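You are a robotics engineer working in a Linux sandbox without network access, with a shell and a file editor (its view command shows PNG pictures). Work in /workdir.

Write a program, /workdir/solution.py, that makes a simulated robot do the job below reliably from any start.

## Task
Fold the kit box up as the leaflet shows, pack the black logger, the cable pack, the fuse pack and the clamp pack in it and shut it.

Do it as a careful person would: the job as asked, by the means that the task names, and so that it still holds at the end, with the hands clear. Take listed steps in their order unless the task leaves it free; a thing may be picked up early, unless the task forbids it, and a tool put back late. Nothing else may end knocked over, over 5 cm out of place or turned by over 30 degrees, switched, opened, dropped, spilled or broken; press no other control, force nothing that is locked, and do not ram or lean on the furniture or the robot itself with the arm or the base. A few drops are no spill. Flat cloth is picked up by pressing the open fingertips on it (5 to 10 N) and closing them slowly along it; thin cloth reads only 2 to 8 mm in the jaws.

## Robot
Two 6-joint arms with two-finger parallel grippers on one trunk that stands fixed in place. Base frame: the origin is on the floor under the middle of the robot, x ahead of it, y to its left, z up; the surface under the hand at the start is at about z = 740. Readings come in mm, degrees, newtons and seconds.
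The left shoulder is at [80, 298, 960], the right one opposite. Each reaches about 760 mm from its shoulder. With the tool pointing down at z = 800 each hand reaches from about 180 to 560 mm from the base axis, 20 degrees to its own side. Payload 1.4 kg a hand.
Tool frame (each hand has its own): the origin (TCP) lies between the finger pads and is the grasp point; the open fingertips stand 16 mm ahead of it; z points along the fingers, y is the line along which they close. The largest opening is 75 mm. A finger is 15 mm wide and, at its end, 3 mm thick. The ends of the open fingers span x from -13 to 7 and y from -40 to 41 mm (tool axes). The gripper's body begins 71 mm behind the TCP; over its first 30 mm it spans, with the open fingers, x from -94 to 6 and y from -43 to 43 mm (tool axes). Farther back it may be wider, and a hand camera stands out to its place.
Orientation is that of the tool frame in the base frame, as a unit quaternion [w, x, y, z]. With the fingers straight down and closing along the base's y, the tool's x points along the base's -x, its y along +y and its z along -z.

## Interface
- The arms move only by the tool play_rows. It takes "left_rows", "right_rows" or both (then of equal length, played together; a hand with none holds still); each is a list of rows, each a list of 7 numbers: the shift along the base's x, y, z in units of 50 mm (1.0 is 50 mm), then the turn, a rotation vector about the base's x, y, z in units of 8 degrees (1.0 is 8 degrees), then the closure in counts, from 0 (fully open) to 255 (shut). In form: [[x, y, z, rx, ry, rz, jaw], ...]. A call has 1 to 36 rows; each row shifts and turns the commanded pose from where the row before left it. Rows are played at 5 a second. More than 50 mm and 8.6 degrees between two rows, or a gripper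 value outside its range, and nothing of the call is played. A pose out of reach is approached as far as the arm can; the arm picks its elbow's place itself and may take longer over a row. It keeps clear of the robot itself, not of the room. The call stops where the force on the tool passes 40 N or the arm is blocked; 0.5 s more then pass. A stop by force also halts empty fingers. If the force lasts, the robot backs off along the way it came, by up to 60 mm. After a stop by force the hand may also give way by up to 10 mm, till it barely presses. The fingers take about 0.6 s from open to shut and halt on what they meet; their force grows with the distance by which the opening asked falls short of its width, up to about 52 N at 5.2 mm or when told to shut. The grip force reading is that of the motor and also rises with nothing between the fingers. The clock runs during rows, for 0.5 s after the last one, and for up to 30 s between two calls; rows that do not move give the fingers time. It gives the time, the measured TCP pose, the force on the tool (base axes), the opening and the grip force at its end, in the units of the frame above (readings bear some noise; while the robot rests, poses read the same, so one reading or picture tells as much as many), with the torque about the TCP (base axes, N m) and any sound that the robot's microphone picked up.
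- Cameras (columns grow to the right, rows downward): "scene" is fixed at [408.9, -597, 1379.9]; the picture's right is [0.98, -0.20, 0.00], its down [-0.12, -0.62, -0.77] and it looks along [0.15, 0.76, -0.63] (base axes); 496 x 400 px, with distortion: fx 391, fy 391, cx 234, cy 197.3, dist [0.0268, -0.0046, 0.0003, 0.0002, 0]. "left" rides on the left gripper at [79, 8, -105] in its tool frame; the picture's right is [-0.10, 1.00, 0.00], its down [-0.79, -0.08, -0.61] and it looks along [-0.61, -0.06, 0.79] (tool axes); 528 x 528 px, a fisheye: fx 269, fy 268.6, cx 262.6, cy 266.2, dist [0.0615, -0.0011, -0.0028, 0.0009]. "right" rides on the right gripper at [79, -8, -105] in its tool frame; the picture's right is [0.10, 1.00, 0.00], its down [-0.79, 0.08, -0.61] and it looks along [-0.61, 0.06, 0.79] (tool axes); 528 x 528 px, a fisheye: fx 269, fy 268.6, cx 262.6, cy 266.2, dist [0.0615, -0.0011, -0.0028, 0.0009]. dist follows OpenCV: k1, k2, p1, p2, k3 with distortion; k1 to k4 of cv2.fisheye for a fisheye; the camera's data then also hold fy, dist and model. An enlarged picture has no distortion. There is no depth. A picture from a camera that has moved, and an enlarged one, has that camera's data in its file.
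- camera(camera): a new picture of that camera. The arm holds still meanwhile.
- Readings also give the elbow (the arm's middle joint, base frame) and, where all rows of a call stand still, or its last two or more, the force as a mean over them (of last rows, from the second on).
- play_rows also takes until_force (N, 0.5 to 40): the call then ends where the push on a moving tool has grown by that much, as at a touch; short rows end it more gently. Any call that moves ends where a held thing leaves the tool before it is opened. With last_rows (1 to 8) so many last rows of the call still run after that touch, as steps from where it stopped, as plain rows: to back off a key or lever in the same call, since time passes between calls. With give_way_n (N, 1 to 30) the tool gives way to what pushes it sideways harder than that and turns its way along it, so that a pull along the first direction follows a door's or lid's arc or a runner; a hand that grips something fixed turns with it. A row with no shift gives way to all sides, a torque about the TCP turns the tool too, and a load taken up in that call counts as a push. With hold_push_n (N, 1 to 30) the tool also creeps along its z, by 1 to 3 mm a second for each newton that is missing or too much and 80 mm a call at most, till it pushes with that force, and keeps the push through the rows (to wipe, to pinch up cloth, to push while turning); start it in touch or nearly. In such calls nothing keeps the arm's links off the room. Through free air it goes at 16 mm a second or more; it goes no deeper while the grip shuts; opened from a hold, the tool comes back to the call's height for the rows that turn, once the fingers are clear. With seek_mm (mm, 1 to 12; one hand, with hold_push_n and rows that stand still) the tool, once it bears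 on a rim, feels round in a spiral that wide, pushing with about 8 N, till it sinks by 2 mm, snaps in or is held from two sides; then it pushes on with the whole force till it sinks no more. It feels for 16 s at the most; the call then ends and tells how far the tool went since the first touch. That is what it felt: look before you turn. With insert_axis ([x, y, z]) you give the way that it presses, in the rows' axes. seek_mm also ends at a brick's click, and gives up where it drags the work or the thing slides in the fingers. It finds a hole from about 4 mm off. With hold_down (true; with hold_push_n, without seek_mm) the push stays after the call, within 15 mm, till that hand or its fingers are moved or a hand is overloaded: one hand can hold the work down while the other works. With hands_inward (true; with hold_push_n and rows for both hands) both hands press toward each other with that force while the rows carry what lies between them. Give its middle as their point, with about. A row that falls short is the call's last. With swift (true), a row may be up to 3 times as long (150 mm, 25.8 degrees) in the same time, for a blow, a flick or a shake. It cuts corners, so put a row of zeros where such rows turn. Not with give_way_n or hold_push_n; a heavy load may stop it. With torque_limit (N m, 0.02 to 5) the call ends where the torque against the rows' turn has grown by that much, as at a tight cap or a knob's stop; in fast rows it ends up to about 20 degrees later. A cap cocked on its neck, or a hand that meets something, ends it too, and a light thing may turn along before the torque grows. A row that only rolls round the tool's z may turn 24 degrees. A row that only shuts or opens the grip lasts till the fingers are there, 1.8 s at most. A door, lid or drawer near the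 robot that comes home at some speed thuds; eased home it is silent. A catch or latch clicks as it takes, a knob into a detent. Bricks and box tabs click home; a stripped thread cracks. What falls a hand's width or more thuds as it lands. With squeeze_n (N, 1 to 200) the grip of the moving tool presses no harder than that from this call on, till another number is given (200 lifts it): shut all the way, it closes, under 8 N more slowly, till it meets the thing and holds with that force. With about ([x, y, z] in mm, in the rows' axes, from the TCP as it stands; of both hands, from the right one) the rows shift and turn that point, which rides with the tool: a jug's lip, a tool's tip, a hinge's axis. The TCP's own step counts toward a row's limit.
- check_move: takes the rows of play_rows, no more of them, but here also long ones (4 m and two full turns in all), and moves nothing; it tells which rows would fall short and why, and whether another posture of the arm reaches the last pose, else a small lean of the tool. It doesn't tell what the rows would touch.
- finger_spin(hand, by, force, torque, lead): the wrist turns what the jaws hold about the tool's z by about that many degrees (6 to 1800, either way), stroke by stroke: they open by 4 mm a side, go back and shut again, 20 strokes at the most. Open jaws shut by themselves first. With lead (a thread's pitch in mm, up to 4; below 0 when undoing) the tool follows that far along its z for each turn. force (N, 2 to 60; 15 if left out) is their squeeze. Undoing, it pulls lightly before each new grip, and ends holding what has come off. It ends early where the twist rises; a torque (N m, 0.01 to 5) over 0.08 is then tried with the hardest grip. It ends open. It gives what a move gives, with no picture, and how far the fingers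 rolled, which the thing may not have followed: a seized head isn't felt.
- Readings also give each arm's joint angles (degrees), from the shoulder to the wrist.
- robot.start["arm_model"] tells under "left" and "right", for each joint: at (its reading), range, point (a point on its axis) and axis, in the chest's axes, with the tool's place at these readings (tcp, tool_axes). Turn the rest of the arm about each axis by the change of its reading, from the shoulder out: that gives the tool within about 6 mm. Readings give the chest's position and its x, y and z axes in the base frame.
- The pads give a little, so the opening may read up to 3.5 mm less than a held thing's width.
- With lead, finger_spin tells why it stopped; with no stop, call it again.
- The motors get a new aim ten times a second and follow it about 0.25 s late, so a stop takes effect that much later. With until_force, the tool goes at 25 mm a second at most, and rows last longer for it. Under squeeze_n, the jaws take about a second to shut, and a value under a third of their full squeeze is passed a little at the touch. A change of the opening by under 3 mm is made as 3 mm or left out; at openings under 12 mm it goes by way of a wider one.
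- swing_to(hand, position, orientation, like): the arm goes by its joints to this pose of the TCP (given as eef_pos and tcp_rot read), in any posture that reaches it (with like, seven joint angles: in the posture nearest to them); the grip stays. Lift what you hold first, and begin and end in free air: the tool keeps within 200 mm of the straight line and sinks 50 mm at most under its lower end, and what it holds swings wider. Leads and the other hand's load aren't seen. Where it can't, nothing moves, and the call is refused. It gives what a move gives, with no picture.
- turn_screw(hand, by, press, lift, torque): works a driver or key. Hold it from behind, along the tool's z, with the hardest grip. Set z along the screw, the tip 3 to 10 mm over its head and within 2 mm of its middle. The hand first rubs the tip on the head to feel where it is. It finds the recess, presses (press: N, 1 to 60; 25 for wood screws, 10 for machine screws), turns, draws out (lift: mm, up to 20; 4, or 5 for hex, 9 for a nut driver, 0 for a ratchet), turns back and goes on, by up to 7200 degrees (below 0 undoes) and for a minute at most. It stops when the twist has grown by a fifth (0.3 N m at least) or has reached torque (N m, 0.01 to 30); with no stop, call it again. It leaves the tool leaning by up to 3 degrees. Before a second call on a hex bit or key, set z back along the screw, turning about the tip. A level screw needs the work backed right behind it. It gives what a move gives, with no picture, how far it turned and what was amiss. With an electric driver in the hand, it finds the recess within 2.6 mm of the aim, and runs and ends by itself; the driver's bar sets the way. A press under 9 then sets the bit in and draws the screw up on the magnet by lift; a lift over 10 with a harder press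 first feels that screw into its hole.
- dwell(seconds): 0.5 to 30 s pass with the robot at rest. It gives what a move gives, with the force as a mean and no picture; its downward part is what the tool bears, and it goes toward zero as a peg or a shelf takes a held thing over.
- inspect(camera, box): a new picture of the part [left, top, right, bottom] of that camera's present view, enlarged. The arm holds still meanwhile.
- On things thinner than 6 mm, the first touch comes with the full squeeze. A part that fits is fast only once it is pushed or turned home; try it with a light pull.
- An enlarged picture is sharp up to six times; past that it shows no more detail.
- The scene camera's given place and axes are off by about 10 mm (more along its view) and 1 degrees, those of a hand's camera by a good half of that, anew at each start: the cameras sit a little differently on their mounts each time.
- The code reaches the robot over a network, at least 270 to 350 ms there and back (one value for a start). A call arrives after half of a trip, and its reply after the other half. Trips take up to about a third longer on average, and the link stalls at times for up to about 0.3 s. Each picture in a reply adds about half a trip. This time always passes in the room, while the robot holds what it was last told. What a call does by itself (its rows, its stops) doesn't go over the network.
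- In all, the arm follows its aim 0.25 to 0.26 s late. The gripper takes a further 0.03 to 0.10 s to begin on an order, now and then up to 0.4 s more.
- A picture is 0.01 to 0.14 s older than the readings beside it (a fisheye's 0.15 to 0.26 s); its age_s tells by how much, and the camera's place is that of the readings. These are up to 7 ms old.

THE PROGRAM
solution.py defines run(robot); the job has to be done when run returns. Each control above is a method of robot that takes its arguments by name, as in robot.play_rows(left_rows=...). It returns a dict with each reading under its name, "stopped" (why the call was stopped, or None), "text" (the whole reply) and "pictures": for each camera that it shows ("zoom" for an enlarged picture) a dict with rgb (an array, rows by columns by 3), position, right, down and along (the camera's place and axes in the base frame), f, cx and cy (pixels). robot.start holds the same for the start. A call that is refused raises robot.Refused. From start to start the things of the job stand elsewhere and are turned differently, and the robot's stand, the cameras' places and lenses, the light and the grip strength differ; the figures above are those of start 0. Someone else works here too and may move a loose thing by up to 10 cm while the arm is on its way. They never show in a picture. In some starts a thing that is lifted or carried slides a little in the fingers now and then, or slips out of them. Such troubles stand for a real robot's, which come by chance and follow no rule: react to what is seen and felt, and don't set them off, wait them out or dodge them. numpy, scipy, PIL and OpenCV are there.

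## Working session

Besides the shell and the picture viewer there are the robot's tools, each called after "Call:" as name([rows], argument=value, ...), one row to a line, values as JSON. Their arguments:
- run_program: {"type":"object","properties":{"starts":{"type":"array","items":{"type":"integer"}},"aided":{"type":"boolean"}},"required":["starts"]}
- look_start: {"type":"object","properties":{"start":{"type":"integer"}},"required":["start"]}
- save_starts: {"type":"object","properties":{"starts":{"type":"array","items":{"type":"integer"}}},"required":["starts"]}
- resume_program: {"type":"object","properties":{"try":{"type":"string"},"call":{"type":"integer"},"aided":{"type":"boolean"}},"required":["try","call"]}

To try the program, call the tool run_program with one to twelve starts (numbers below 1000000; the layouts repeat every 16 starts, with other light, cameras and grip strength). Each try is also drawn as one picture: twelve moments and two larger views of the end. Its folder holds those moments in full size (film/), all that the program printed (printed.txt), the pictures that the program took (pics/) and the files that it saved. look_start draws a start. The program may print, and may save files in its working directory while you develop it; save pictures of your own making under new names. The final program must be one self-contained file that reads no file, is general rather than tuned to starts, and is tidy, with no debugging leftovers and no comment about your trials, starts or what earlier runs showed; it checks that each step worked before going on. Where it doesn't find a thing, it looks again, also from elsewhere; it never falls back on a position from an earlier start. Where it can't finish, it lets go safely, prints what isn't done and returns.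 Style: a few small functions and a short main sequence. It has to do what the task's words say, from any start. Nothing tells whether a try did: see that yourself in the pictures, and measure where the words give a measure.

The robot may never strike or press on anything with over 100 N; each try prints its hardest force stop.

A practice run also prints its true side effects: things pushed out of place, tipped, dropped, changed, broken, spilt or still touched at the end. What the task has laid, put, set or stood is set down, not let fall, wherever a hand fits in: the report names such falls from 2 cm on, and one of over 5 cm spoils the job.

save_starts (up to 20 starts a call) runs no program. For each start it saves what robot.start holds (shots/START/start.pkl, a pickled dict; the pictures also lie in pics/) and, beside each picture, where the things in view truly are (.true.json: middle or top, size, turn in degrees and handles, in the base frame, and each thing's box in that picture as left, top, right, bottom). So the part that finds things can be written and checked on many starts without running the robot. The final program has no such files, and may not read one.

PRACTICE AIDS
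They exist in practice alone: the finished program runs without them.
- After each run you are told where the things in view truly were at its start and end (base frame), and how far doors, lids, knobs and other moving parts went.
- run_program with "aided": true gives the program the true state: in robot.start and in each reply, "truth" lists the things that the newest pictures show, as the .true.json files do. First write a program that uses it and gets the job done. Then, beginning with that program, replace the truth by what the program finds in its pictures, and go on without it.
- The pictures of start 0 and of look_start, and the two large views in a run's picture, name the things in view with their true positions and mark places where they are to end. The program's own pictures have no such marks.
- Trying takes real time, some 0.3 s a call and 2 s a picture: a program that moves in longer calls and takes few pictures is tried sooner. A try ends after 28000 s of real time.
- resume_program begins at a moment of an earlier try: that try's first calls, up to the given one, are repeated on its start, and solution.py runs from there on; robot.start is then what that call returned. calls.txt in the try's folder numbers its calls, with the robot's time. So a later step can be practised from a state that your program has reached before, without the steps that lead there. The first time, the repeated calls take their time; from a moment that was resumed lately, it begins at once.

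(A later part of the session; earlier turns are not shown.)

```bash
cd /workdir; python3 -c "
import json,pickle
for i in range(16):
    T={}
    for c in ['scene','left','right']:
        for t in json.load(open(f'shots/{i}/pics/000_{c}.true.json'))['things']:
            T[t['name']]=t
    d=pickle.load(open(f'shots/{i}/start.pkl','rb'))
    s=d['pictures']['scene']
    print(i,d['left_eef_pos'],d['right_eef_pos'],d['chest position'],s['position'],s['f'])
    for n in ['kit box','kit box inside','black logger','cable pack','fuse pack','clamp pack']:
        t=T.get(n)
        if t: print('   ',n,t.get('centre',t.get('top')),t['size'],t['yaw'])
    if i in (0,3,6): print(list(T))
"; ls -R runs/002_start6; head -c 2500 runs/002_start6/printed.txt; cat runs/002_start6/calls.txt
```

```text
0 [292.4, 267.5, 1006.1] [327.2, -77.9, 949.5] [-0.1, -0.1, 960.0] [ 408.9 -597.  1379.9] 391.0
    kit box [523.0, 170.0, 741.0] [183.0, 173.0, 3.0] -173.0
    kit box inside [524.0, 168.0, 743.0] [156.0, 136.0] -173.0
    black logger [376.0, -225.0, 749.0] [70.0, 40.0, 18.0] -36.0
    cable pack [596.0, -217.0, 749.0] [75.0, 45.0, 18.0] 20.0
    fuse pack [368.0, 373.0, 748.0] [50.0, 35.0, 17.0] 26.0
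    clamp pack [637.0, 454.0, 749.0] [60.0, 40.0, 18.0] 5.0
['kit box', 'black logger', 'kit box inside', 'cable pack', 'fuse pack', 'clamp pack', 'kit box right lid wing', 'kit box right back ear', 'kit box right front ear', 'kit box lid', 'kit box right side', 'kit box lid flap', 'kit box back wall', 'kit box wall top', 'kit box front wall', 'kit box inner wall']
1 [354.8, 175.0, 949.9] [320.6, -84.7, 951.0] [0.0, 0.0, 960.0] [ -23.1 -862.1 1582.5] 548.2
    kit box [454.0, 86.0, 741.0] [183.0, 173.0, 3.0] 172.0
    kit box inside [454.0, 84.0, 743.0] [156.0, 136.0] 172.0
    black logger [383.0, -314.0, 749.0] [70.0, 40.0, 18.0] -25.0
    cable pack [532.0, -316.0, 749.0] [75.0, 45.0, 18.0] -177.0
    fuse pack [395.0, 336.0, 748.0] [50.0, 35.0, 17.0] 119.0
    clamp pack [639.0, 270.0, 749.0] [60.0, 40.0, 18.0] -58.0
2 [301.5, 151.9, 1011.5] [312.4, -115.3, 950.4] [-0.0, -0.2, 960.1] [   51.5 -1420.   1766.7] 548.2
    kit box [436.0, 92.0, 741.0] [183.0, 173.0, 3.0] -161.0
    kit box inside [436.0, 91.0, 743.0] [156.0, 136.0] -161.0
    black logger [360.0, -265.0, 749.0] [70.0, 40.0, 18.0] 119.0
    cable pack [669.0, -349.0, 749.0] [75.0, 45.0, 18.0] -16.0
    fuse pack [467.0, 374.0, 748.0] [50.0, 35.0, 17.0] 107.0
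    clamp pack [586.0, 285.0, 749.0] [60.0, 40.0, 18.0] -28.0
3 [302.5, 151.3, 993.5] [295.0, -153.1, 1016.2] [0.1, 0.0, 960.0] [ 387.8 -745.3 1389.9] 463.2
    kit box [416.0, 49.0, 741.0] [183.0, 173.0, 3.0] 132.0
    kit box inside [415.0, 48.0, 743.0] [156.0, 136.0] 132.0
    black logger [327.0, -356.0, 749.0] [70.0, 40.0, 18.0] 165.0
    cable pack [573.0, -333.0, 749.0] [75.0, 45.0, 18.0] 0.0
    fuse pack [496.0, 299.0, 748.0] [50.0, 35.0, 17.0] 165.0
    clamp pack [359.0, 284.0, 749.0] [60.0, 40.0, 18.0] 56.0
['kit box', 'black logger', 'kit box inside', 'cable pack', 'fuse pack', 'clamp pack', 'kit box right side', 'kit box right back ear', 'kit box left lid wing', 'kit box lid', 'kit box right front ear', 'kit box lid flap', 'kit box left back ear', 'kit box back wall', 'kit box front wall', 'kit box right lid wing']
4 [324.6, 454.1, 950.6] [268.6, 23.0, 951.9] [-0.0, 0.0, 960.0] [-1184.9 -1796.4  2244.2] 548.2
    kit box [344.0, 240.0, 741.0] [183.0, 173.0, 3.0] -164.0
    kit box inside [345.0, 239.0, 743.0] [156.0, 136.0] -164.0
    black logger [242.0, -141.0, 749.0] [70.0, 40.0, 18.0] -90.0
    cable pack [452.0, -201.0, 749.0] [75.0, 45.0, 18.0] -13.0
    fuse pack [381.0, 515.0, 748.0] [50.0, 35.0, 17.0] -39.0
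    clamp pack [204.0, 436.0, 749.0] [60.0, 40.0, 18.0] 12.0
5 [287.3, 271.0, 949.2] [270.7, 21.2, 950.9] [-0.1, -0.0, 959.9] [-116.3 -803.1 2176.9] 548.2
    kit box [400.0, 219.0, 741.0] [183.0, 173.0, 3.0] -159.0
    kit box inside [401.0, 218.0, 743.0] [156.0, 136.0] -159.0
    black logger [360.0, -154.0, 749.0] [70.0, 40.0, 18.0] -137.0
    cable pack [561.0, -184.0, 749.0] [75.0, 45.0, 18.0] 24.0
    fuse pack [475.0, 432.0, 748.0] [50.0, 35.0, 17.0] -168.0
    clamp pack [317.0, 485.0, 749.0] [60.0, 40.0, 18.0] 112.0
6 [334.5, 358.2, 949.3] [268.9, -20.4, 951.0] [0.1, 0.1, 960.0] [  95.8   92.7 1802.3] 400.3
    kit box [346.0, 183.0, 741.0] [183.0, 173.0, 3.0] 153.0
    kit box inside [345.0, 182.0, 743.0] [156.0, 136.0] 153.0
    black logger [345.0, -209.0, 749.0] [70.0, 40.0, 18.0] -23.0
    cable pack [532.0, -251.0, 749.0] [75.0, 45.0, 18.0] 174.0
    fuse pack [247.0, 402.0, 748.0] [50.0, 35.0, 17.0] 104.0
    clamp pack [343.0, 458.0, 749.0] [60.0, 40.0, 18.0] -165.0
['kit box', 'black logger', 'kit box inside', 'cable pack', 'fuse pack', 'clamp pack', 'kit box lid', 'kit box right front ear', 'kit box left lid wing', 'kit box wall top', 'kit box inner wall', 'kit box front wall', 'kit box lid flap', 'kit box back wall', 'kit box right lid wing', 'kit box left back ear']
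7 [287.3, 173.0, 1012.9] [325.4, -81.1, 951.3] [0.1, -0.1, 960.1] [ 184.5 -733.5 1337.1] 447.5
    kit box [419.0, 97.0, 741.0] [183.0, 173.0, 3.0] 148.0
    kit box inside [419.0, 96.0, 743.0] [156.0, 136.0] 148.0
    black logger [368.0, -261.0, 749.0] [70.0, 40.0, 18.0] -8.0
    cable pack [264.0, -296.0, 749.0] [75.0, 45.0, 18.0] -1.0
    fuse pack [284.0, 385.0, 748.0] [50.0, 35.0, 17.0] -162.0
    clamp pack [298.0, 290.0, 749.0] [60.0, 40.0, 18.0] 3.0
8 [355.4, 176.7, 950.0] [318.9, -96.5, 950.6] [0.1, 0.1, 960.0] [ 374.4 -708.8 1326. ] 453.7
    kit box [458.0, 143.0, 741.0] [183.0, 173.0, 3.0] 174.0
    kit box inside [457.0, 141.0, 743.0] [156.0, 136.0] 174.0
    black logger [324.0, -292.0, 749.0] [70.0, 40.0, 18.0] -65.0
    cable pack [586.0, -237.0, 749.0] [75.0, 45.0, 18.0] -127.0
    fuse pack [287.0, 111.0, 748.0] [50.0, 35.0, 17.0] 69.0
    clamp pack [430.0, 415.0, 749.0] [60.0, 40.0, 18.0] 179.0
9 [261.5, 301.0, 1018.8] [271.9, -23.8, 950.7] [-0.0, 0.0, 959.9] [-1042.7  -767.8  2183. ] 548.2
    kit box [352.0, 188.0, 741.0] [183.0, 173.0, 3.0] 173.0
    kit box inside [352.0, 186.0, 743.0] [156.0, 136.0] 173.0
    black logger [377.0, -212.0, 749.0] [70.0, 40.0, 18.0] -164.0
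    cable pack [495.0, -160.0, 749.0] [75.0, 45.0, 18.0] 111.0
    fuse pack [430.0, 445.0, 748.0] [50.0, 35.0, 17.0] -4.0
    clamp pack [474.0, 512.0, 749.0] [60.0, 40.0, 18.0] -1.0
10 [307.4, 247.4, 949.9] [271.9, -39.1, 950.6] [-0.0, 0.0, 960.0] [  11.  -878.  2243.2] 548.2
    kit box [409.0, 162.0, 741.0] [183.0, 173.0, 3.0] 168.0
    kit box inside [409.0, 161.0, 743.0] [156.0, 136.0] 168.0
    black logger [234.0, -200.0, 749.0] [70.0, 40.0, 18.0] 14.0
    cable pack [545.0, -220.0, 749.0] [75.0, 45.0, 18.0] 177.0
    fuse pack [255.0, 391.0, 748.0] [50.0, 35.0, 17.0] 160.0
    clamp pack [416.0, 453.0, 749.0] [60.0, 40.0, 18.0] 151.0
11 [352.9, 186.6, 950.4] [304.5, -137.6, 970.7] [-0.0, -0.0, 960.0] [ 394.6  107.5 1775.2] 416.4
    kit box [473.0, 58.0, 741.0] [183.0, 173.0, 3.0] 171.0
    kit box inside [473.0, 57.0, 743.0] [156.0, 136.0] 171.0
    black logger [418.0, -344.0, 749.0] [70.0, 40.0, 18.0] 47.0
    cable pack [549.0, -354.0, 749.0] [75.0, 45.0, 18.0] 173.0
    fuse pack [401.0, 353.0, 748.0] [50.0, 35.0, 17.0] 62.0
    clamp pack [647.0, 337.0, 749.0] [60.0, 40.0, 18.0] -83.0
12 [288.2, 275.2, 996.4] [271.9, -18.0, 950.9] [0.0, -0.0, 960.0] [ 296.8  349.1 1806. ] 304.3
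    kit box [343.0, 138.0, 741.0] [183.0, 173.0, 3.0] -171.0
    kit box inside [344.0, 136.0, 743.0] [156.0, 136.0] -171.0
    black logger [287.0, -247.0, 749.0] [70.0, 40.0, 18.0] 137.0
    cable pack [540.0, -244.0, 749.0] [75.0, 45.0, 18.0] -158.0
    fuse pack [481.0, 389.0, 748.0] [50.0, 35.0, 17.0] -91.0
    clamp pack [361.0, 420.0, 749.0] [60.0, 40.0, 18.0] 62.0
13 [290.2, 163.7, 985.1] [262.4, -62.5, 990.3] [0.0, 0.1, 960.2] [ 317.5 -643.  1454.6] 392.2
    kit box [443.0, 120.0, 741.0] [183.0, 173.0, 3.0] -173.0
    kit box inside [443.0, 119.0, 743.0] [156.0, 136.0] -173.0
    black logger [343.0, -296.0, 749.0] [70.0, 40.0, 18.0] 59.0
    cable pack [537.0, -328.0, 749.0] [75.0, 45.0, 18.0] 2.0
    fuse pack [352.0, 429.0, 748.0] [50.0, 35.0, 17.0] 20.0
    clamp pack [482.0, 400.0, 749.0] [60.0, 40.0, 18.0] -171.0
14 [291.5, 269.8, 1010.8] [271.4, -52.6, 950.8] [-0.1, 0.2, 960.0] [  34.3 -593.7 1233.4] 474.1
    kit box [500.0, 137.0, 741.0] [183.0, 173.0, 3.0] 176.0
    kit box inside [500.0, 135.0, 743.0] [156.0, 136.0] 176.0
    black logger [328.0, -218.0, 749.0] [70.0, 40.0, 18.0] 121.0
    cable pack [552.0, -274.0, 749.0] [75.0, 45.0, 18.0] 14.0
    fuse pack [358.0, 442.0, 748.0] [50.0, 35.0, 17.0] 47.0
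    clamp pack [553.0, 472.0, 749.0] [60.0, 40.0, 18.0] -34.0
15 [324.3, 228.7, 949.4] [270.3, -43.7, 986.2] [0.0, -0.2, 960.0] [ 329.2 -624.1 1325.5] 414.8
    kit box [444.0, 173.0, 741.0] [183.0, 173.0, 3.0] 159.0
    kit box inside [444.0, 171.0, 743.0] [156.0, 136.0] 159.0
    black logger [351.0, -225.0, 749.0] [70.0, 40.0, 18.0] 169.0
    cable pack [567.0, -149.0, 749.0] [75.0, 45.0, 18.0] -143.0
    fuse pack [365.0, 394.0, 748.0] [50.0, 35.0, 17.0] -101.0
    clamp pack [549.0, 433.0, 749.0] [60.0, 40.0, 18.0] -110.0
runs/002_start6:
calls.txt
film
film.png
pics
printed.txt
solution.py

runs/002_start6/film:
00_0s.png
01_0s.png
02_0s.png
03_0s.png
04_0s.png
05_0s.png
06_3s.png
07_3s.png
08_3s.png
09_3s.png
10_3s.png
11_3s.png

runs/002_start6/pics:
000_left.json
000_left.png
000_right.json
000_right.png
000_scene.json
000_scene.png
001_zoom.json
001_zoom.png
002_zoom.json
002_zoom.png
003_zoom.json
003_zoom.png
004_zoom.json
004_zoom.png
005_zoom.json
005_zoom.png
006_zoom.json
006_zoom.png
dict_keys(['stopped', 'text', 'clock', 'left_eef_pos', 'left_tcp_rot', 'left_contact_force', 'left_ft_torque', 'left_gripper_width', 'left_grip_force', 'left_joint angles', 'left_elbow', 'right_eef_pos', 'right_tcp_rot', 'right_contact_force', 'right_ft_torque', 'right_gripper_width', 'right_grip_force', 'right_joint angles', 'right_elbow', 'chest position', 'chest axes', 'truth', 'pictures', 'arm_model'])
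2.55 times; it has an f, cx and cy of its own
dict_keys(['stopped', 'text', '2.55 times; it has an f, cx and cy of its own', 'truth', 'pictures'])
{'position': array([  95.8,   92.7, 1802.3]), 'right': array([ 0.1854, -0.9827,  0.    ]), 'down': array([-0.9459, -0.1785, -0.2708]), 'along': array([ 0.2661,  0.0502, -0.9626]), 'f': 1022.4, 'cx': 74.1, 'cy': 463.4, 'age_s': 0.037}
[{'name': 'kit box', 'centre': [346.0, 183.0, 741.0], 'size': [183.0, 173.0, 3.0], 'yaw': 153.0, 'tilt': 0, 'foot_top_z': [740.0, 743.0]}, {'name': 'black logger', 'centre': [345.0, -209.0, 749.0], 'size': [70.0, 40.0, 18.0], 'yaw': -23.0, 'tilt': 0, 'foot_top_z': [740.0, 758.0]}, {'name': 'kit box inside', 'top': [345.0, 182.0, 743.0], 'size': [156.0, 136.0], 'yaw': 153.0}, {'name': 'cable pack', 'centre': [532.0, -251.0, 749.0], 'size': [75.0, 45.0, 18.0], 'yaw': 174.0, 'tilt': 0, 'foot_top_z': [740.0, 758.0]}, {'name': 'fuse pack', 'centre': [247.0, 402.0, 748.0], 'size': [50.0, 35.0, 17.0], 'yaw': 104.0, 'tilt': 0, 'foot_top_z': [740.0, 757.0]}, {'name': 'clamp pack', 'centre': [343.0, 458.0, 749.0], 'size': [60.0, 40.0, 18.0], 'yaw': -165.0, 'tilt': 0, 'foot_top_z': [740.0, 758.0]}, {'name': 'kit box lid', 'centre': [246.0, -10.0, 741.0], 'moves': 'turns', 'axis': [-0.89, 0.46, 0.0], 'pivot': [284.0, 62.0, 741.0], 'now': 0.0, 'shut_open': [90.0, 0.0]}, {'name': 'kit box right front ear', 'centre': [294.0, 336.0, 741.0], 'handles': [[308.0, 354.0, 741.0]], 'moves': 'turns', 'axis': [0.89, -0.46, 0.0], 'pivot': [280.0, 310.0, 741.0], 'now': -0.0, 'shut_open': [90.0, 0.0]}, {'name': 'kit box left lid wing', 'centre': [339.0, -62.0, 741.0], 'handles': [[346.0, -78.0, 741.0]], 'moves': 'turns', 'axis': [-0.46, -0.89, 0.0], 'pivot': [324.0, -50.0, 741.0], 'now': 0.0, 'shut_open': [90.0, 0.0]}, {'name':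 'kit box wall top', 'centre': [409.0, 307.0, 741.0], 'moves': 'turns', 'axis': [0.89, -0.46, 0.0], 'pivot': [408.0, 304.0, 741.0], 'now': -0.0, 'shut_open': [90.0, 0.0]}, {'name': 'kit box inner wall', 'centre': [422.0, 331.0, 741.0], 'handles': [[429.0, 346.0, 741.0]], 'moves': 'tur1 0.2 s inspect
2 0.7 s inspect
3 1.2 s inspect
4 1.8 s inspect
5 2.3 s inspect
6 2.8 s inspect
```

View /workdir/runs/002_start6/pics/001_zoom.png

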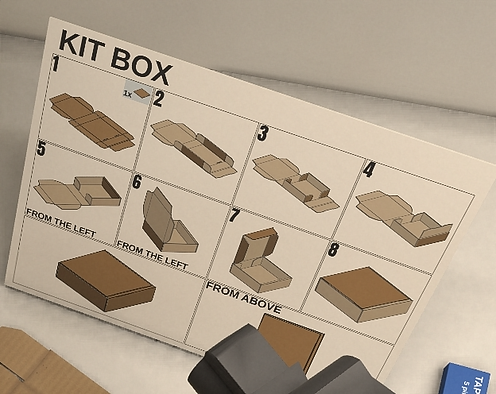

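```bash
cd /workdir; python3 -c "
from PIL import Image
ims=[Image.open(f'runs/002_start6/pics/00{i}_zoom.png') for i in range(2,7)]
print([i.size for i in ims])
w,h=ims[0].size
W=Image.new('RGB',(w*2,h*2))
for i in range(4): W.paste(ims[i],((i%2)*w,(i//2)*h))
W=W.resize((w*4,h*4),Image.LANCZOS)
W.save('v/leaf.png')
"
```

```text
[(496, 394), (496, 394), (496, 394), (496, 394), (496, 394)]
```

View /workdir/v/leaf.png

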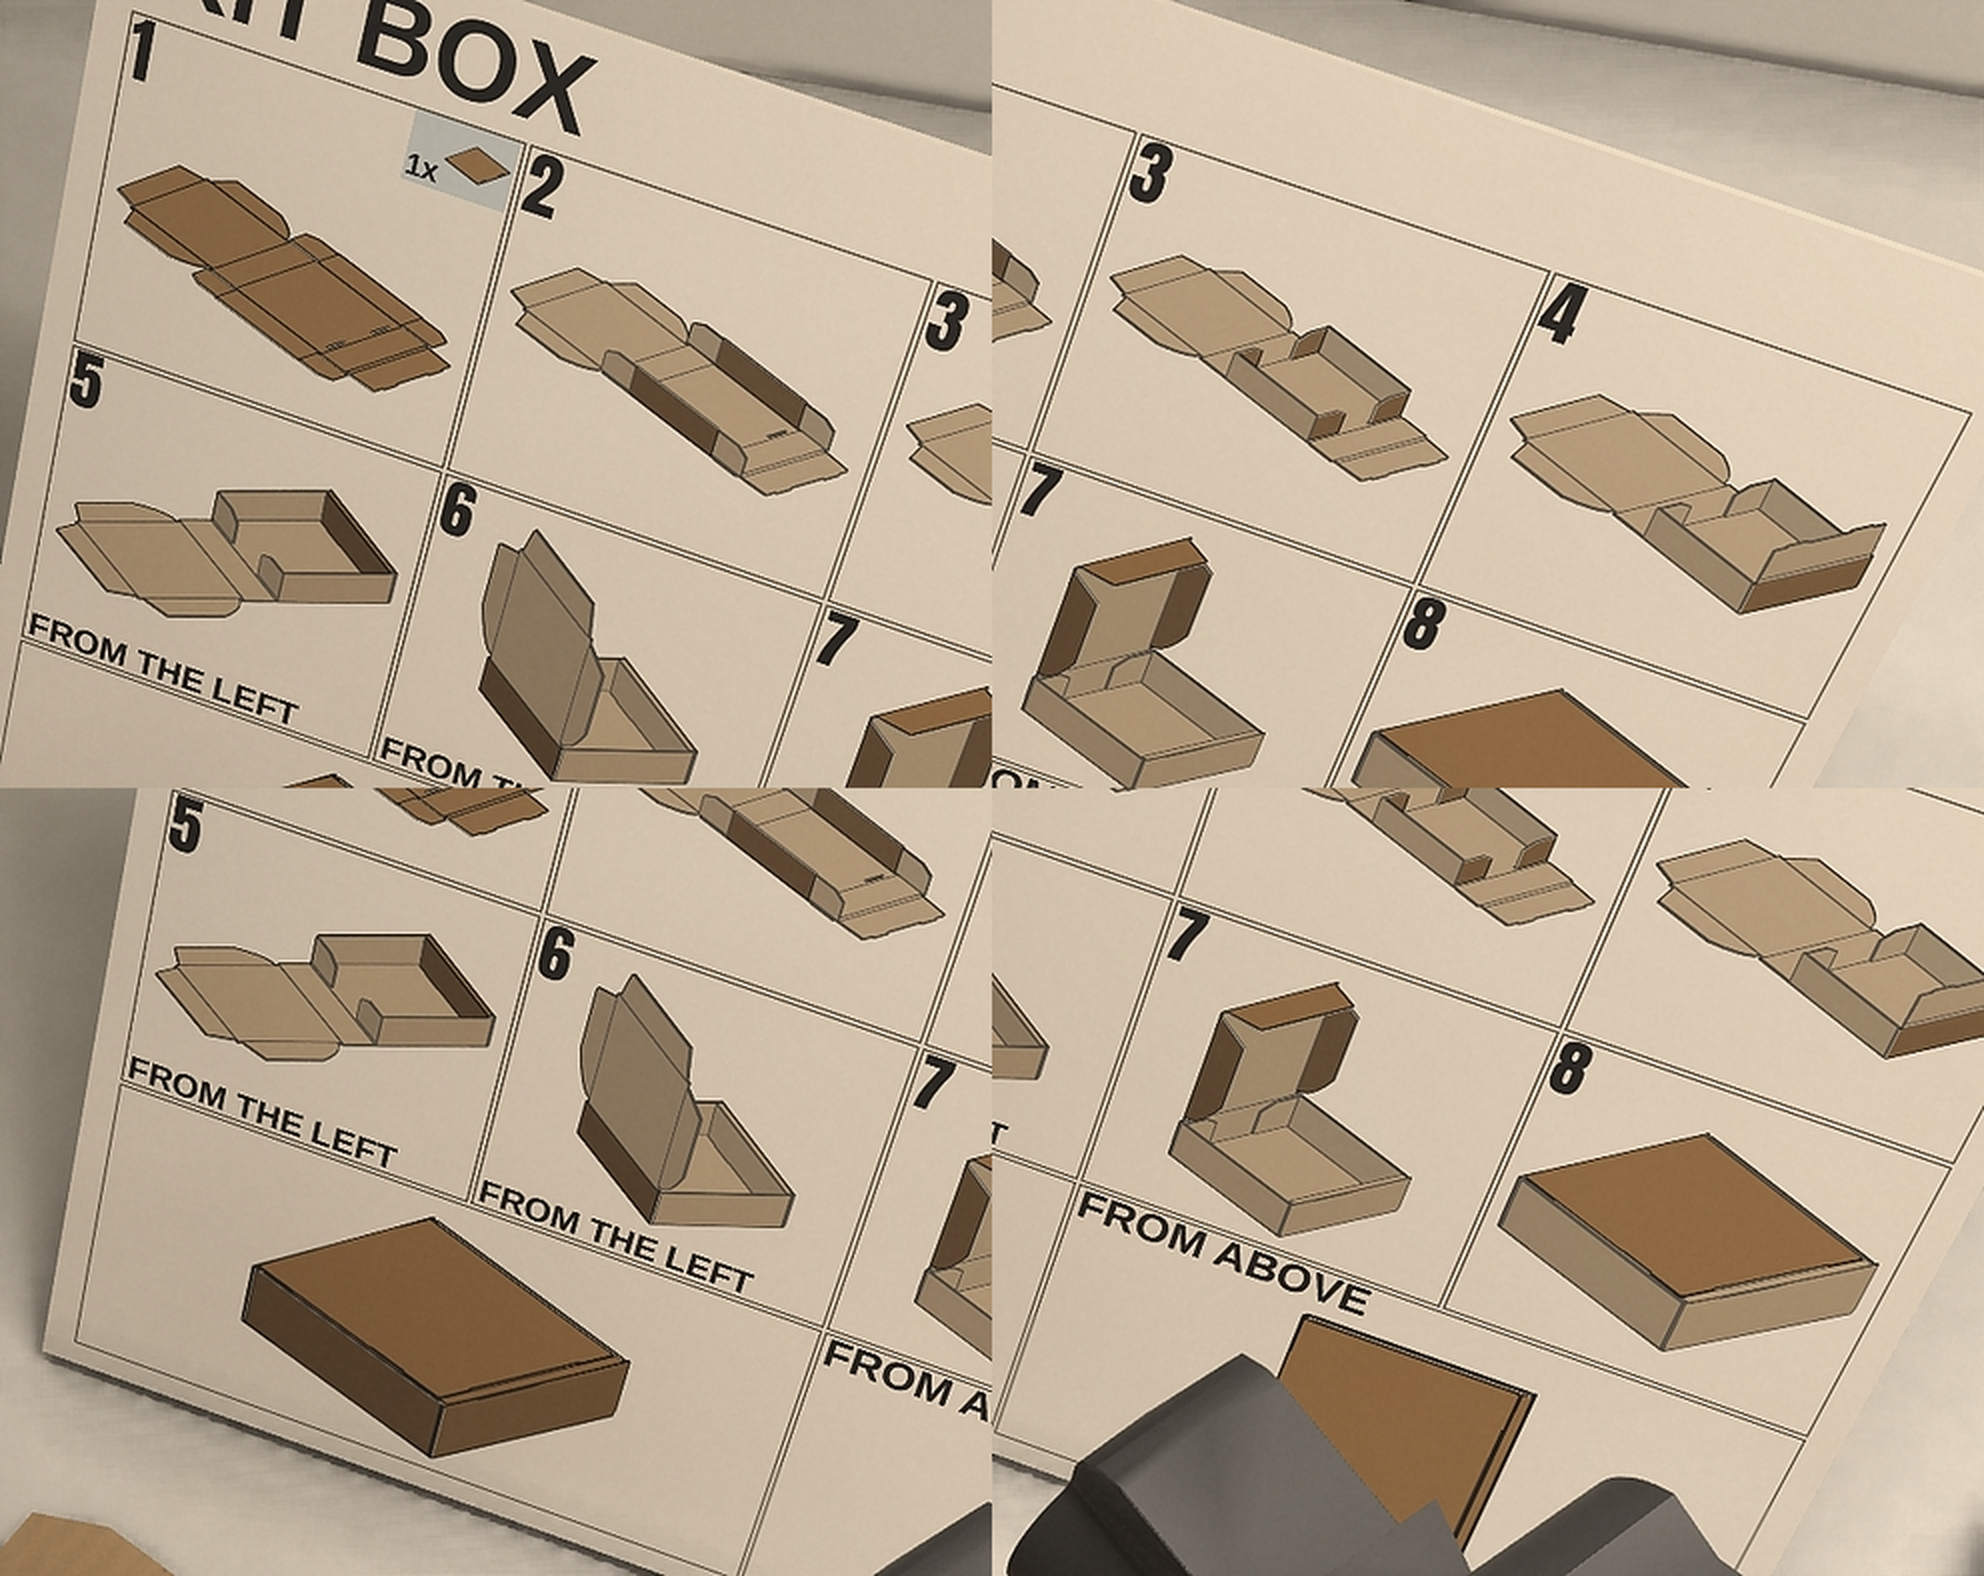

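```bash
cd /workdir; python3 -c "import mujoco; print(mujoco.__version__)"; cat > solution.py <<'EOF'
import numpy as np, time
def show(r):
    print({k:v for k,v in r.items() if k in ('clock','stopped','left_eef_pos','left_tcp_rot','left_contact_force','right_eef_pos','right_contact_force','left_gripper_width')}, list(r.get('pictures',{})))
def run(robot):
    t=time.time()
    show(robot.start)
    r = robot.play_rows(left_rows=[[0,0,-0.5,0,0,0,0]]*2); print(r['text']); show(r)
    for i in range(3):
        r = robot.play_rows(left_rows=[[0,0,0,0,0,0,0]]); show(r)
    r = robot.play_rows(left_rows=[[0,0,0.5,0,0,0,0]]*2); show(r)
    for i in range(5):
        r = robot.play_rows(left_rows=[[0,0.04,0,0,0,0,0]]); show(r)
    for i in range(5):
        r = robot.play_rows(left_rows=[[0,-0.04,0,0,0,0,0]]); show(r)
    print(robot.check_move(left_rows=[[6,0,-3,0,0,0,0]])['text'])
    print(time.time()-t)
    r = robot.camera(camera='left'); print(r['text'], r.keys())
    print(time.time()-t)
    r = robot.inspect(camera='left',box=[100,100,400,400]); print(r['text'], {k:v for k,v in r["pictures"]["zoom"].items() if k!='rgb'})
    r = robot.play_rows(left_rows=[[0,0,0,0,0,0,255]]); show(r)
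    r = robot.camera(camera='left')
    print(time.time()-t)
EOF
```

```text
3.10.0
```

Call:
run_program(starts=[13])

```text
start 13: the program ran to its end; ended at 19 s after 20 calls; force stops 0; side effects: none; picture: runs/003_start13/film.png
truly, at the start (base frame, mm): kit box middle [443.0, 120.0, 741.0], turned -173.0 degrees; black logger middle [343.0, -296.0, 749.0], turned 59.0 degrees; kit box inside top [443.0, 119.0, 743.0], turned -173.0 degrees; cable pack middle [537.0, -328.0, 749.0], turned 2.0 degrees; fuse pack middle [352.0, 429.0, 748.0], turned 20.0 degrees; clamp pack middle [482.0, 400.0, 749.0], turned -171.0 degrees; kit box right front ear middle [315.0, 218.0, 741.0], turned to -0.0 degrees (shut 90.0, open 0.0); kit box right side middle [328.0, 107.0, 741.0], turned to 0.0 degrees (shut 90.0, open 0.0); kit box right back ear middle [341.0, -3.0, 741.0], turned to 0.0 degrees (shut 90.0, open 0.0); kit box right lid wing middle [364.0, -111.0, 741.0], turned to 0.0 degrees (shut 90.0, open 0.0); kit box front wall middle [430.0, 231.0, 741.0], turned to -0.0 degrees (shut 90.0, open 0.0); kit box wall top middle [427.0, 258.0, 741.0], turned to -0.0 degrees (shut 90.0, open 0.0); kit box inner wall middle [423.0, 286.0, 741.0], turned to -0.0 degrees (shut 90.0, open 0.0); kit box back wall middle [456.0, 10.0, 741.0], turned to -0.0 degrees (shut 90.0, open 0.0); kit box lid middle [468.0, -96.0, 741.0], turned to 0.0 degrees (shut 90.0, open 0.0); kit box lid flap middle [480.0, -196.0, 741.0], turned to 0.0 degrees (shut 90.0, open 0.0)
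truly, at the end (base frame, mm): kit box middle [443.0, 120.0, 741.0], turned -173.0 degrees; black logger middle [343.0, -296.0, 749.0], turned 59.0 degrees; kit box inside top [443.0, 119.0, 743.0], turned -173.0 degrees; cable pack middle [537.0, -328.0, 749.0], turned 2.0 degrees; fuse pack middle [352.0, 429.0, 748.0], turned 20.0 degrees; clamp pack middle [482.0, 400.0, 749.0], turned -171.0 degrees; kit box right front ear middle [315.0, 218.0, 741.0], turned to -0.0 degrees (shut 90.0, open 0.0); kit box right side middle [328.0, 107.0, 741.0], turned to 0.0 degrees (shut 90.0, open 0.0); kit box right back ear middle [341.0, -3.0, 741.0], turned to 0.0 degrees (shut 90.0, open 0.0); kit box right lid wing middle [364.0, -111.0, 741.0], turned to 0.0 degrees (shut 90.0, open 0.0); kit box front wall middle [430.0, 231.0, 741.0], turned to -0.0 degrees (shut 90.0, open 0.0); kit box wall top middle [427.0, 258.0, 741.0], turned to -0.0 degrees (shut 90.0, open 0.0); kit box inner wall middle [423.0, 286.0, 741.0], turned to -0.0 degrees (shut 90.0, open 0.0); kit box back wall middle [456.0, 10.0, 741.0], turned to -0.0 degrees (shut 90.0, open 0.0); kit box lid middle [468.0, -96.0, 741.0], turned to 0.0 degrees (shut 90.0, open 0.0); kit box left front ear middle [545.0, 245.0, 741.0], turned to -0.0 degrees (shut 90.0, open 0.0)
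truly, parts that move: kit box right front ear turns from 90 (shut) to 0 (open) degrees: -0 at the start, -0 to -0 on the way, -0 at the end; kit box right side turns from 90 (shut) to 0 (open) degrees: 0 at the start, 0 to 0 on the way, 0 at the end; kit box right back ear turns from 90 (shut) to 0 (open) degrees: 0 at the start, 0 to 0 on the way, 0 at the end; kit box right lid wing turns from 90 (shut) to 0 (open) degrees: 0 at the start, 0 to 0 on the way, 0 at the end; kit box front wall turns from 90 (shut) to 0 (open) degrees: -0 at the start, -0 to -0 on the way, -0 at the end; kit box wall top turns from 90 (shut) to 0 (open) degrees: -0 at the start, -0 to -0 on the way, -0 at the end; kit box inner wall turns from 90 (shut) to 0 (open) degrees: -0 at the start, -0 to -0 on the way, -0 at the end; kit box back wall turns from 90 (shut) to 0 (open) degrees: -0 at the start, -0 to -0 on the way, -0 at the end
 'clock': 10.6, 'left_eef_pos': [292.5, 169.1, 981.7], 'left_tcp_rot': [0.0, 0.001, 1.0, -0.012], 'left_contact_force': [0.3, -1.3, 0.1], 'left_gripper_width': 75.0, 'right_eef_pos': [262.3, -62.4, 990.3], 'right_contact_force': [0.3, -1.2, -0.7]} []
{'stopped': None, 'clock': 11.6, 'left_eef_pos': [292.6, 169.4, 981.7], 'left_tcp_rot': [0.0, 0.001, 1.0, -0.012], 'left_contact_force': [1.0, -0.9, -0.7], 'left_gripper_width': 75.0, 'right_eef_pos': [262.3, -62.4, 990.3], 'right_contact_force': [-0.8, 0.5, -0.6]} []
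{'stopped': None, 'clock': 12.6, 'left_eef_pos': [292.4, 168.8, 981.7], 'left_tcp_rot': [0.0, 0.002, 1.0, -0.012], 'left_contact_force': [0.8, -0.3, -0.9], 'left_gripper_width': 75.0, 'right_eef_pos': [262.3, -62.4, 990.3], 'right_contact_force': [0.4, 0.2, -0.3]} []
{'stopped': None, 'clock': 13.7, 'left_eef_pos': [292.1, 168.0, 981.7], 'left_tcp_rot': [0.0, 0.003, 1.0, -0.012], 'left_contact_force': [-0.8, -0.2, -1.7], 'left_gripper_width': 75.0, 'right_eef_pos': [262.3, -62.4, 990.3], 'right_contact_force': [0.9, -0.3, -1.1]} []
{'stopped': None, 'clock': 14.7, 'left_eef_pos': [292.0, 167.7, 981.8], 'left_tcp_rot': [0.0, 0.003, 1.0, -0.012], 'left_contact_force': [-1.3, 0.8, -1.3], 'left_gripper_width': 75.0, 'right_eef_pos': [262.3, -62.4, 990.3], 'right_contact_force': [0.6, 0.6, 0.0]} []
{'stopped': None, 'clock': 15.7, 'left_eef_pos': [291.5, 166.9, 981.7], 'left_tcp_rot': [0.0, 0.005, 1.0, -0.013], 'left_contact_force': [-0.9, 1.2, -1.3], 'left_gripper_width': 75.0, 'right_eef_pos': [262.3, -62.4, 990.3], 'right_contact_force': [0.6, 0.2, 0.2]} []
left hand would fall short: row 1 (row 1: joint 4 at its end (1 is at the shoulder); short by 91.0 mm and 0.0 degrees; no clear posture reaches the last pose from here; it does with the tool turned by [0.0, -30.0, 1.0] degrees about the base axes)
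17.346467971801758
taken dict_keys(['stopped', 'text', 'taken', 'pictures'])
19.01994037628174
1.41 times; it has an f, cx and cy of its own {'position': array([ 212.6,  177.6, 1085.7]), 'right': array([ 0.1072,  0.9939, -0.0249]), 'down': array([ 0.7871, -0.0695,  0.6128]), 'along': array([ 0.6074, -0.0854, -0.7899]), 'f': 380.4, 'cx': 290.9, 'cy': 298.5, 'age_s': 0.23}
{'stopped': None, 'clock': 18.4, 'left_eef_pos': [291.6, 166.6, 981.9], 'left_tcp_rot': [0.0, 0.005, 1.0, -0.013], 'left_contact_force': [-1.2, 1.0, -2.1], 'left_gripper_width': 0.0, 'right_eef_pos': [262.3, -62.4, 990.3], 'right_contact_force': [0.0, -0.4, -0.4]} []
24.29378318786621
```

```bash
cd /workdir; d=$(ls -d runs/* | tail -1); echo $d; cat $d/printed.txt; ls $d/pics
```

```text
runs/003_start13
{'stopped': None, 'clock': 0.0, 'left_eef_pos': [290.2, 163.7, 985.1], 'left_tcp_rot': [0.001, 0.004, 1.0, -0.013], 'left_contact_force': [-0.3, -0.5, -0.6], 'left_gripper_width': 75.0, 'right_eef_pos': [262.4, -62.5, 990.3], 'right_contact_force': [-0.1, 0.0, 0.1]} ['scene', 'right', 'left']
clock: 1.1
left_eef_pos: [285.4, 165.5, 943.5]
left_tcp_rot: [-0.004, 0.003, 1.0, -0.01]
left_contact_force: [-0.2, -0.2, 0.6]
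left_ft_torque: [-0.02, 0.04, 0.01]
left_gripper_width: 75.0
left_grip_force: 0.1
left_joint angles: [25.9, 6.8, 0.0, 105.8, 67.3, 88.7, 25.5]
left_elbow: [106.0, 277.9, 1221.9]
right_eef_pos: [262.2, -62.4, 990.3]
right_tcp_rot: [-0.002, -0.01, 1.0, 0.01]
right_contact_force: [0.2, -0.4, -0.6]
right_ft_torque: [-0.01, -0.03, 0.0]
right_gripper_width: 75.0
right_grip_force: 0.0
right_joint angles: [43.5, 14.9, 0.0, 85.3, 79.1, 89.0, 42.4]
right_elbow: [124.1, -239.0, 1214.9]
left joints allow a turn about the tool's z of: [150.0, -90.0]
chest position: [0.0, 0.1, 960.2]
chest axes: [[1.0, 0.0, 0.0], [0.0, 1.0, 0.0], [0.0, 0.0, 1.0]]
{'stopped': None, 'clock': 1.1, 'left_eef_pos': [285.4, 165.5, 943.5], 'left_tcp_rot': [-0.004, 0.003, 1.0, -0.01], 'left_contact_force': [-0.2, -0.2, 0.6], 'left_gripper_width': 75.0, 'right_eef_pos': [262.2, -62.4, 990.3], 'right_contact_force': [0.2, -0.4, -0.6]} []
{'stopped': None, 'clock': 2.1, 'left_eef_pos': [289.7, 163.3, 942.4], 'left_tcp_rot': [0.005, 0.003, 1.0, -0.016], 'left_contact_force': [0.6, 0.0, 0.6], 'left_gripper_width': 75.0, 'right_eef_pos': [262.3, -62.4, 990.3], 'right_contact_force': [0.1, -0.9, -0.1]} []
{'stopped': None, 'clock': 3.1, 'left_eef_pos': [289.6, 163.3, 942.3], 'left_tcp_rot': [0.005, 0.002, 1.0, -0.015], 'left_contact_force': [-0.5, 0.0, 0.7], 'left_gripper_width': 75.0, 'right_eef_pos': [262.3, -62.4, 990.3], 'right_contact_force': [0.0, 0.2, 0.5]} []
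{'stopped': None, 'clock': 4.2, 'left_eef_pos': [289.5, 163.4, 942.2], 'left_tcp_rot': [0.004, 0.002, 1.0, -0.015], 'left_contact_force': [0.4, -0.6, 2.1], 'left_gripper_width': 75.0, 'right_eef_pos': [262.3, -62.4, 990.3], 'right_contact_force': [0.3, -0.5, -0.8]} []
{'stopped': None, 'clock': 5.4, 'left_eef_pos': [294.7, 162.0, 980.6], 'left_tcp_rot': [0.009, 0.003, 1.0, -0.017], 'left_contact_force': [-1.1, 0.7, -2.2], 'left_gripper_width': 75.0, 'right_eef_pos': [262.3, -62.4, 990.3], 'right_contact_force': [0.1, 0.4, 0.2]} []
{'stopped': None, 'clock': 6.5, 'left_eef_pos': [290.3, 164.5, 981.4], 'left_tcp_rot': [-0.001, 0.002, 1.0, -0.012], 'left_contact_force': [-0.3, 0.3, -1.4], 'left_gripper_width': 75.0, 'right_eef_pos': [262.3, -62.4, 990.3], 'right_contact_force': [0.1, 0.2, 0.4]} []
{'stopped': None, 'clock': 7.5, 'left_eef_pos': [290.5, 164.9, 981.5], 'left_tcp_rot': [-0.001, 0.002, 1.0, -0.012], 'left_contact_force': [0.3, -0.9, -1.3], 'left_gripper_width': 75.0, 'right_eef_pos': [262.3, -62.4, 990.3], 'right_contact_force': [-0.3, 0.0, 0.6]} []
{'stopped': None, 'clock': 8.5, 'left_eef_pos': [291.2, 166.4, 981.4], 'left_tcp_rot': [-0.001, 0.001, 1.0, -0.012], 'left_contact_force': [0.4, -1.5, -1.0], 'left_gripper_width': 75.0, 'right_eef_pos': [262.3, -62.4, 990.3], 'right_contact_force': [-0.4, -0.7, -0.1]} []
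{'stopped': None, 'clock': 9.6, 'left_eef_pos': [291.9, 167.8, 981.7], 'left_tcp_rot': [0.0, 0.001, 1.0, -0.012], 'left_contact_force': [1.1, -1.2, 0.6], 'left_gripper_width': 75.0, 'right_eef_pos': [262.3, -62.4, 990.3], 'right_contact_force': [0.2, 0.1, 0.1]} []
{'stopped': None, 'clock': 10.6, 'left_eef_pos': [292.5, 169.1, 981.7], 'left_tcp_rot': [0.0, 0.001, 1.0, -0.012], 'left_contact_force': [0.3, -1.3, 0.1], 'left_gripper_width': 75.0, 'right_eef_pos': [262.3, -62.4, 990.3], 'right_contact_force': [0.3, -1.2, -0.7]} []
{'stopped': None, 'clock': 11.6, 'left_eef_pos': [292.6, 169.4, 981.7], 'left_tcp_rot': [0.0, 0.001, 1.0, -0.012], 'left_contact_force': [1.0, -0.9, -0.7], 'left_gripper_width': 75.0, 'right_eef_pos': [262.3, -62.4, 990.3], 'right_contact_force': [-0.8, 0.5, -0.6]} []
{'stopped': None, 'clock': 12.6, 'left_eef_pos': [292.4, 168.8, 981.7], 'left_tcp_rot': [0.0, 0.002, 1.0, -0.012], 'left_contact_force': [0.8, -0.3, -0.9], 'left_gripper_width': 75.0, 'right_eef_pos': [262.3, -62.4, 990.3], 'right_contact_force': [0.4, 0.2, -0.3]} []
{'stopped': None, 'clock': 13.7, 'left_eef_pos': [292.1, 168.0, 981.7], 'left_tcp_rot': [0.0, 0.003, 1.0, -0.012], 'left_contact_force': [-0.8, -0.2, -1.7], 'left_gripper_width': 75.0, 'right_eef_pos': [262.3, -62.4, 990.3], 'right_contact_force': [0.9, -0.3, -1.1]} []
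{'stopped': None, 'clock': 14.7, 'left_eef_pos': [292.0, 167.7, 981.8], 'left_tcp_rot': [0.0, 0.003, 1.0, -0.012], 'left_contact_force': [-1.3, 0.8, -1.3], 'left_gripper_width': 75.0, 'right_eef_pos': [262.3, -62.4, 990.3], 'right_contact_force': [0.6, 0.6, 0.0]} []
{'stopped': None, 'clock': 15.7, 'left_eef_pos': [291.5, 166.9, 981.7], 'left_tcp_rot': [0.0, 0.005, 1.0, -0.013], 'left_contact_force': [-0.9, 1.2, -1.3], 'left_gripper_width': 75.0, 'right_eef_pos': [262.3, -62.4, 990.3], 'right_contact_force': [0.6, 0.2, 0.2]} []
left hand would fall short: row 1 (row 1: joint 4 at its end (1 is at the shoulder); short by 91.0 mm and 0.0 degrees; no clear posture reaches the last pose from here; it does with the tool turned by [0.0, -30.0, 1.0] degrees about the base axes)
17.346467971801758
taken dict_keys(['stopped', 'text', 'taken', 'pictures'])
19.01994037628174
1.41 times; it has an f, cx and cy of its own {'position': array([ 212.6,  177.6, 1085.7]), 'right': array([ 0.1072,  0.9939, -0.0249]), 'down': array([ 0.7871, -0.0695,  0.6128]), 'along': array([ 0.6074, -0.0854, -0.7899]), 'f': 380.4, 'cx': 290.9, 'cy': 298.5, 'age_s': 0.23}
{'stopped': None, 'clock': 18.4, 'left_eef_pos': [291.6, 166.6, 981.9], 'left_tcp_rot': [0.0, 0.005, 1.0, -0.013], 'left_contact_force': [-1.2, 1.0, -2.1], 'left_gripper_width': 0.0, 'right_eef_pos': [262.3, -62.4, 990.3], 'right_contact_force': [0.0, -0.4, -0.4]} []
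24.29378318786621
000_left.json
000_left.png
000_right.json
000_right.png
000_scene.json
000_scene.png
020_left.json
020_left.png
021_zoom.json
021_zoom.png
023_left.json
023_left.png
```

```bash
cd /workdir; cat > kin.py <<'EOF'
import numpy as np, pickle
from scipy.spatial.transform import Rotation as Rot
def rv(v): return Rot.from_rotvec(np.radians(v)).as_matrix()
class Arm:
    def __init__(s, m, chest):
        k=[0,1,3,4,5,6]
        s.at=np.array(m['at'])[k]; s.rng=np.array(m['range'])[k]
        s.pt=np.array(m['point'])[k]+chest; s.ax=np.array(m['axis'])[k]
        s.ax/=np.linalg.norm(s.ax,axis=1)[:,None]
        s.p=np.array(m['tcp'])+chest; s.R=np.array(m['tool_axes']).T
    def fk(s,q,full=False):
        R=np.eye(3); t=np.zeros(3); P=[];A=[]
        for i in range(6):
            P.append(R@s.pt[i]+t); A.append(R@s.ax[i])
            Ri=rv(s.ax[i]*(q[i]-s.at[i]))
            t=t+R@(s.pt[i]-Ri@s.pt[i]); R=R@Ri
        p=R@s.p+t
        if full: return p,R@s.R,np.array(P),np.array(A)
        return p,R@s.R
    def ik(s,p,R,q=None,n=60):
        q=np.array(s.at if q is None else q,float)
        for _ in range(n):
            pc,Rc,P,A=s.fk(q,True)
            e=np.r_[p-pc,200*Rot.from_matrix(R@Rc.T).as_rotvec()]
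            if np.linalg.norm(e)<0.05: break
            J=np.vstack([np.cross(A,pc-P).T,200*A.T])
            d=np.degrees(np.linalg.solve(J.T@J+100*np.eye(6),J.T@e))
            d*=min(1,20/np.abs(d).max())
            q=np.clip(q+d,s.rng[:,0],s.rng[:,1])
        return q,np.linalg.norm(e)
def arms(start=0):
    d=pickle.load(open(f'/workdir/shots/{start}/start.pkl','rb'))
    return {h:Arm(d['arm_model'][h],np.array(d['chest position'])) for h in ('left','right')}
DOWN=np.diag([-1.,1,-1])
if __name__=='__main__':
    A=arms()
    a=A['left']
    np.set_printoptions(precision=1,suppress=True)
    print(a.fk([0,0,90,0,90,0],True))
    print(A['right'].fk([0,0,90,0,90,0],True))
    for tilt in (-30,-15,0,15,30,45,60,90):
      for z in (755,800,900):
        out=[]
        for x in range(100,900,10):
            q,e=a.ik(np.array([x,300.,z]),rv([0,-tilt,0])@DOWN)
            if e<1: out.append(x)
        print(tilt,z,(min(out)-60,max(out)-60) if out else None)
EOF
python3 kin.py; python3 -c "
from PIL import Image
a=Image.open('/workdir/runs/003_start13/pics/020_left.png');b=Image.open('/workdir/runs/003_start13/pics/023_left.png')
W=Image.new('RGB',(1056,528));W.paste(a,(0,0));W.paste(b,(528,0));W.resize((1900,950),Image.LANCZOS).save('/workdir/v/a.png')"
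```

```text
(array([ 565.3,  300. , 1240. ]), array([[ 0., -0.,  1.],
       [-0.,  1.,  0.],
       [-1., -0.,  0.]]), array([[  59.9,  299.9,  919.1],
       [  79.9,  299.9,  960. ],
       [  79.9,  299.8, 1224. ],
       [ 325. ,  299.9, 1284. ],
       [ 399. ,  299.9, 1323.4],
       [ 434.3,  300. , 1283.9]]), array([[ 0.,  0., -1.],
       [-0.,  1.,  0.],
       [-0.,  1.,  0.],
       [-0.,  1.,  0.],
       [-0., -0.,  1.],
       [-1., -0., -0.]]))
(array([ 565.2, -300.1, 1240. ]), array([[-0., -0.,  1.],
       [-0.,  1.,  0.],
       [-1., -0., -0.]]), array([[  59.9, -300.1,  919.1],
       [  79.9, -300.1,  960. ],
       [  79.9, -300. , 1224. ],
       [ 324.9, -300. , 1284. ],
       [ 398.9, -300.1, 1323.5],
       [ 434.2, -300.1, 1284. ]]), array([[ 0.,  0.,  1.],
       [-0.,  1.,  0.],
       [-0.,  1., -0.],
       [-0.,  1.,  0.],
       [-0., -0., -1.],
       [ 1.,  0., -0.]]))
-30 755 (40, 350)
-30 800 (40, 340)
-30 900 (40, 260)
-15 755 (40, 420)
-15 800 (40, 420)
-15 900 (40, 360)
0 755 (60, 490)
0 800 (40, 480)
0 900 (40, 450)
15 755 (120, 550)
15 800 (60, 550)
15 900 (40, 520)
30 755 (190, 610)
30 800 (150, 610)
30 900 (40, 590)
45 755 (250, 670)
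45 800 (240, 670)
45 900 (110, 650)
60 755 (320, 720)
60 800 (300, 720)
60 900 (180, 710)
90 755 (580, 750)
90 800 (560, 760)
90 900 (470, 770)
```

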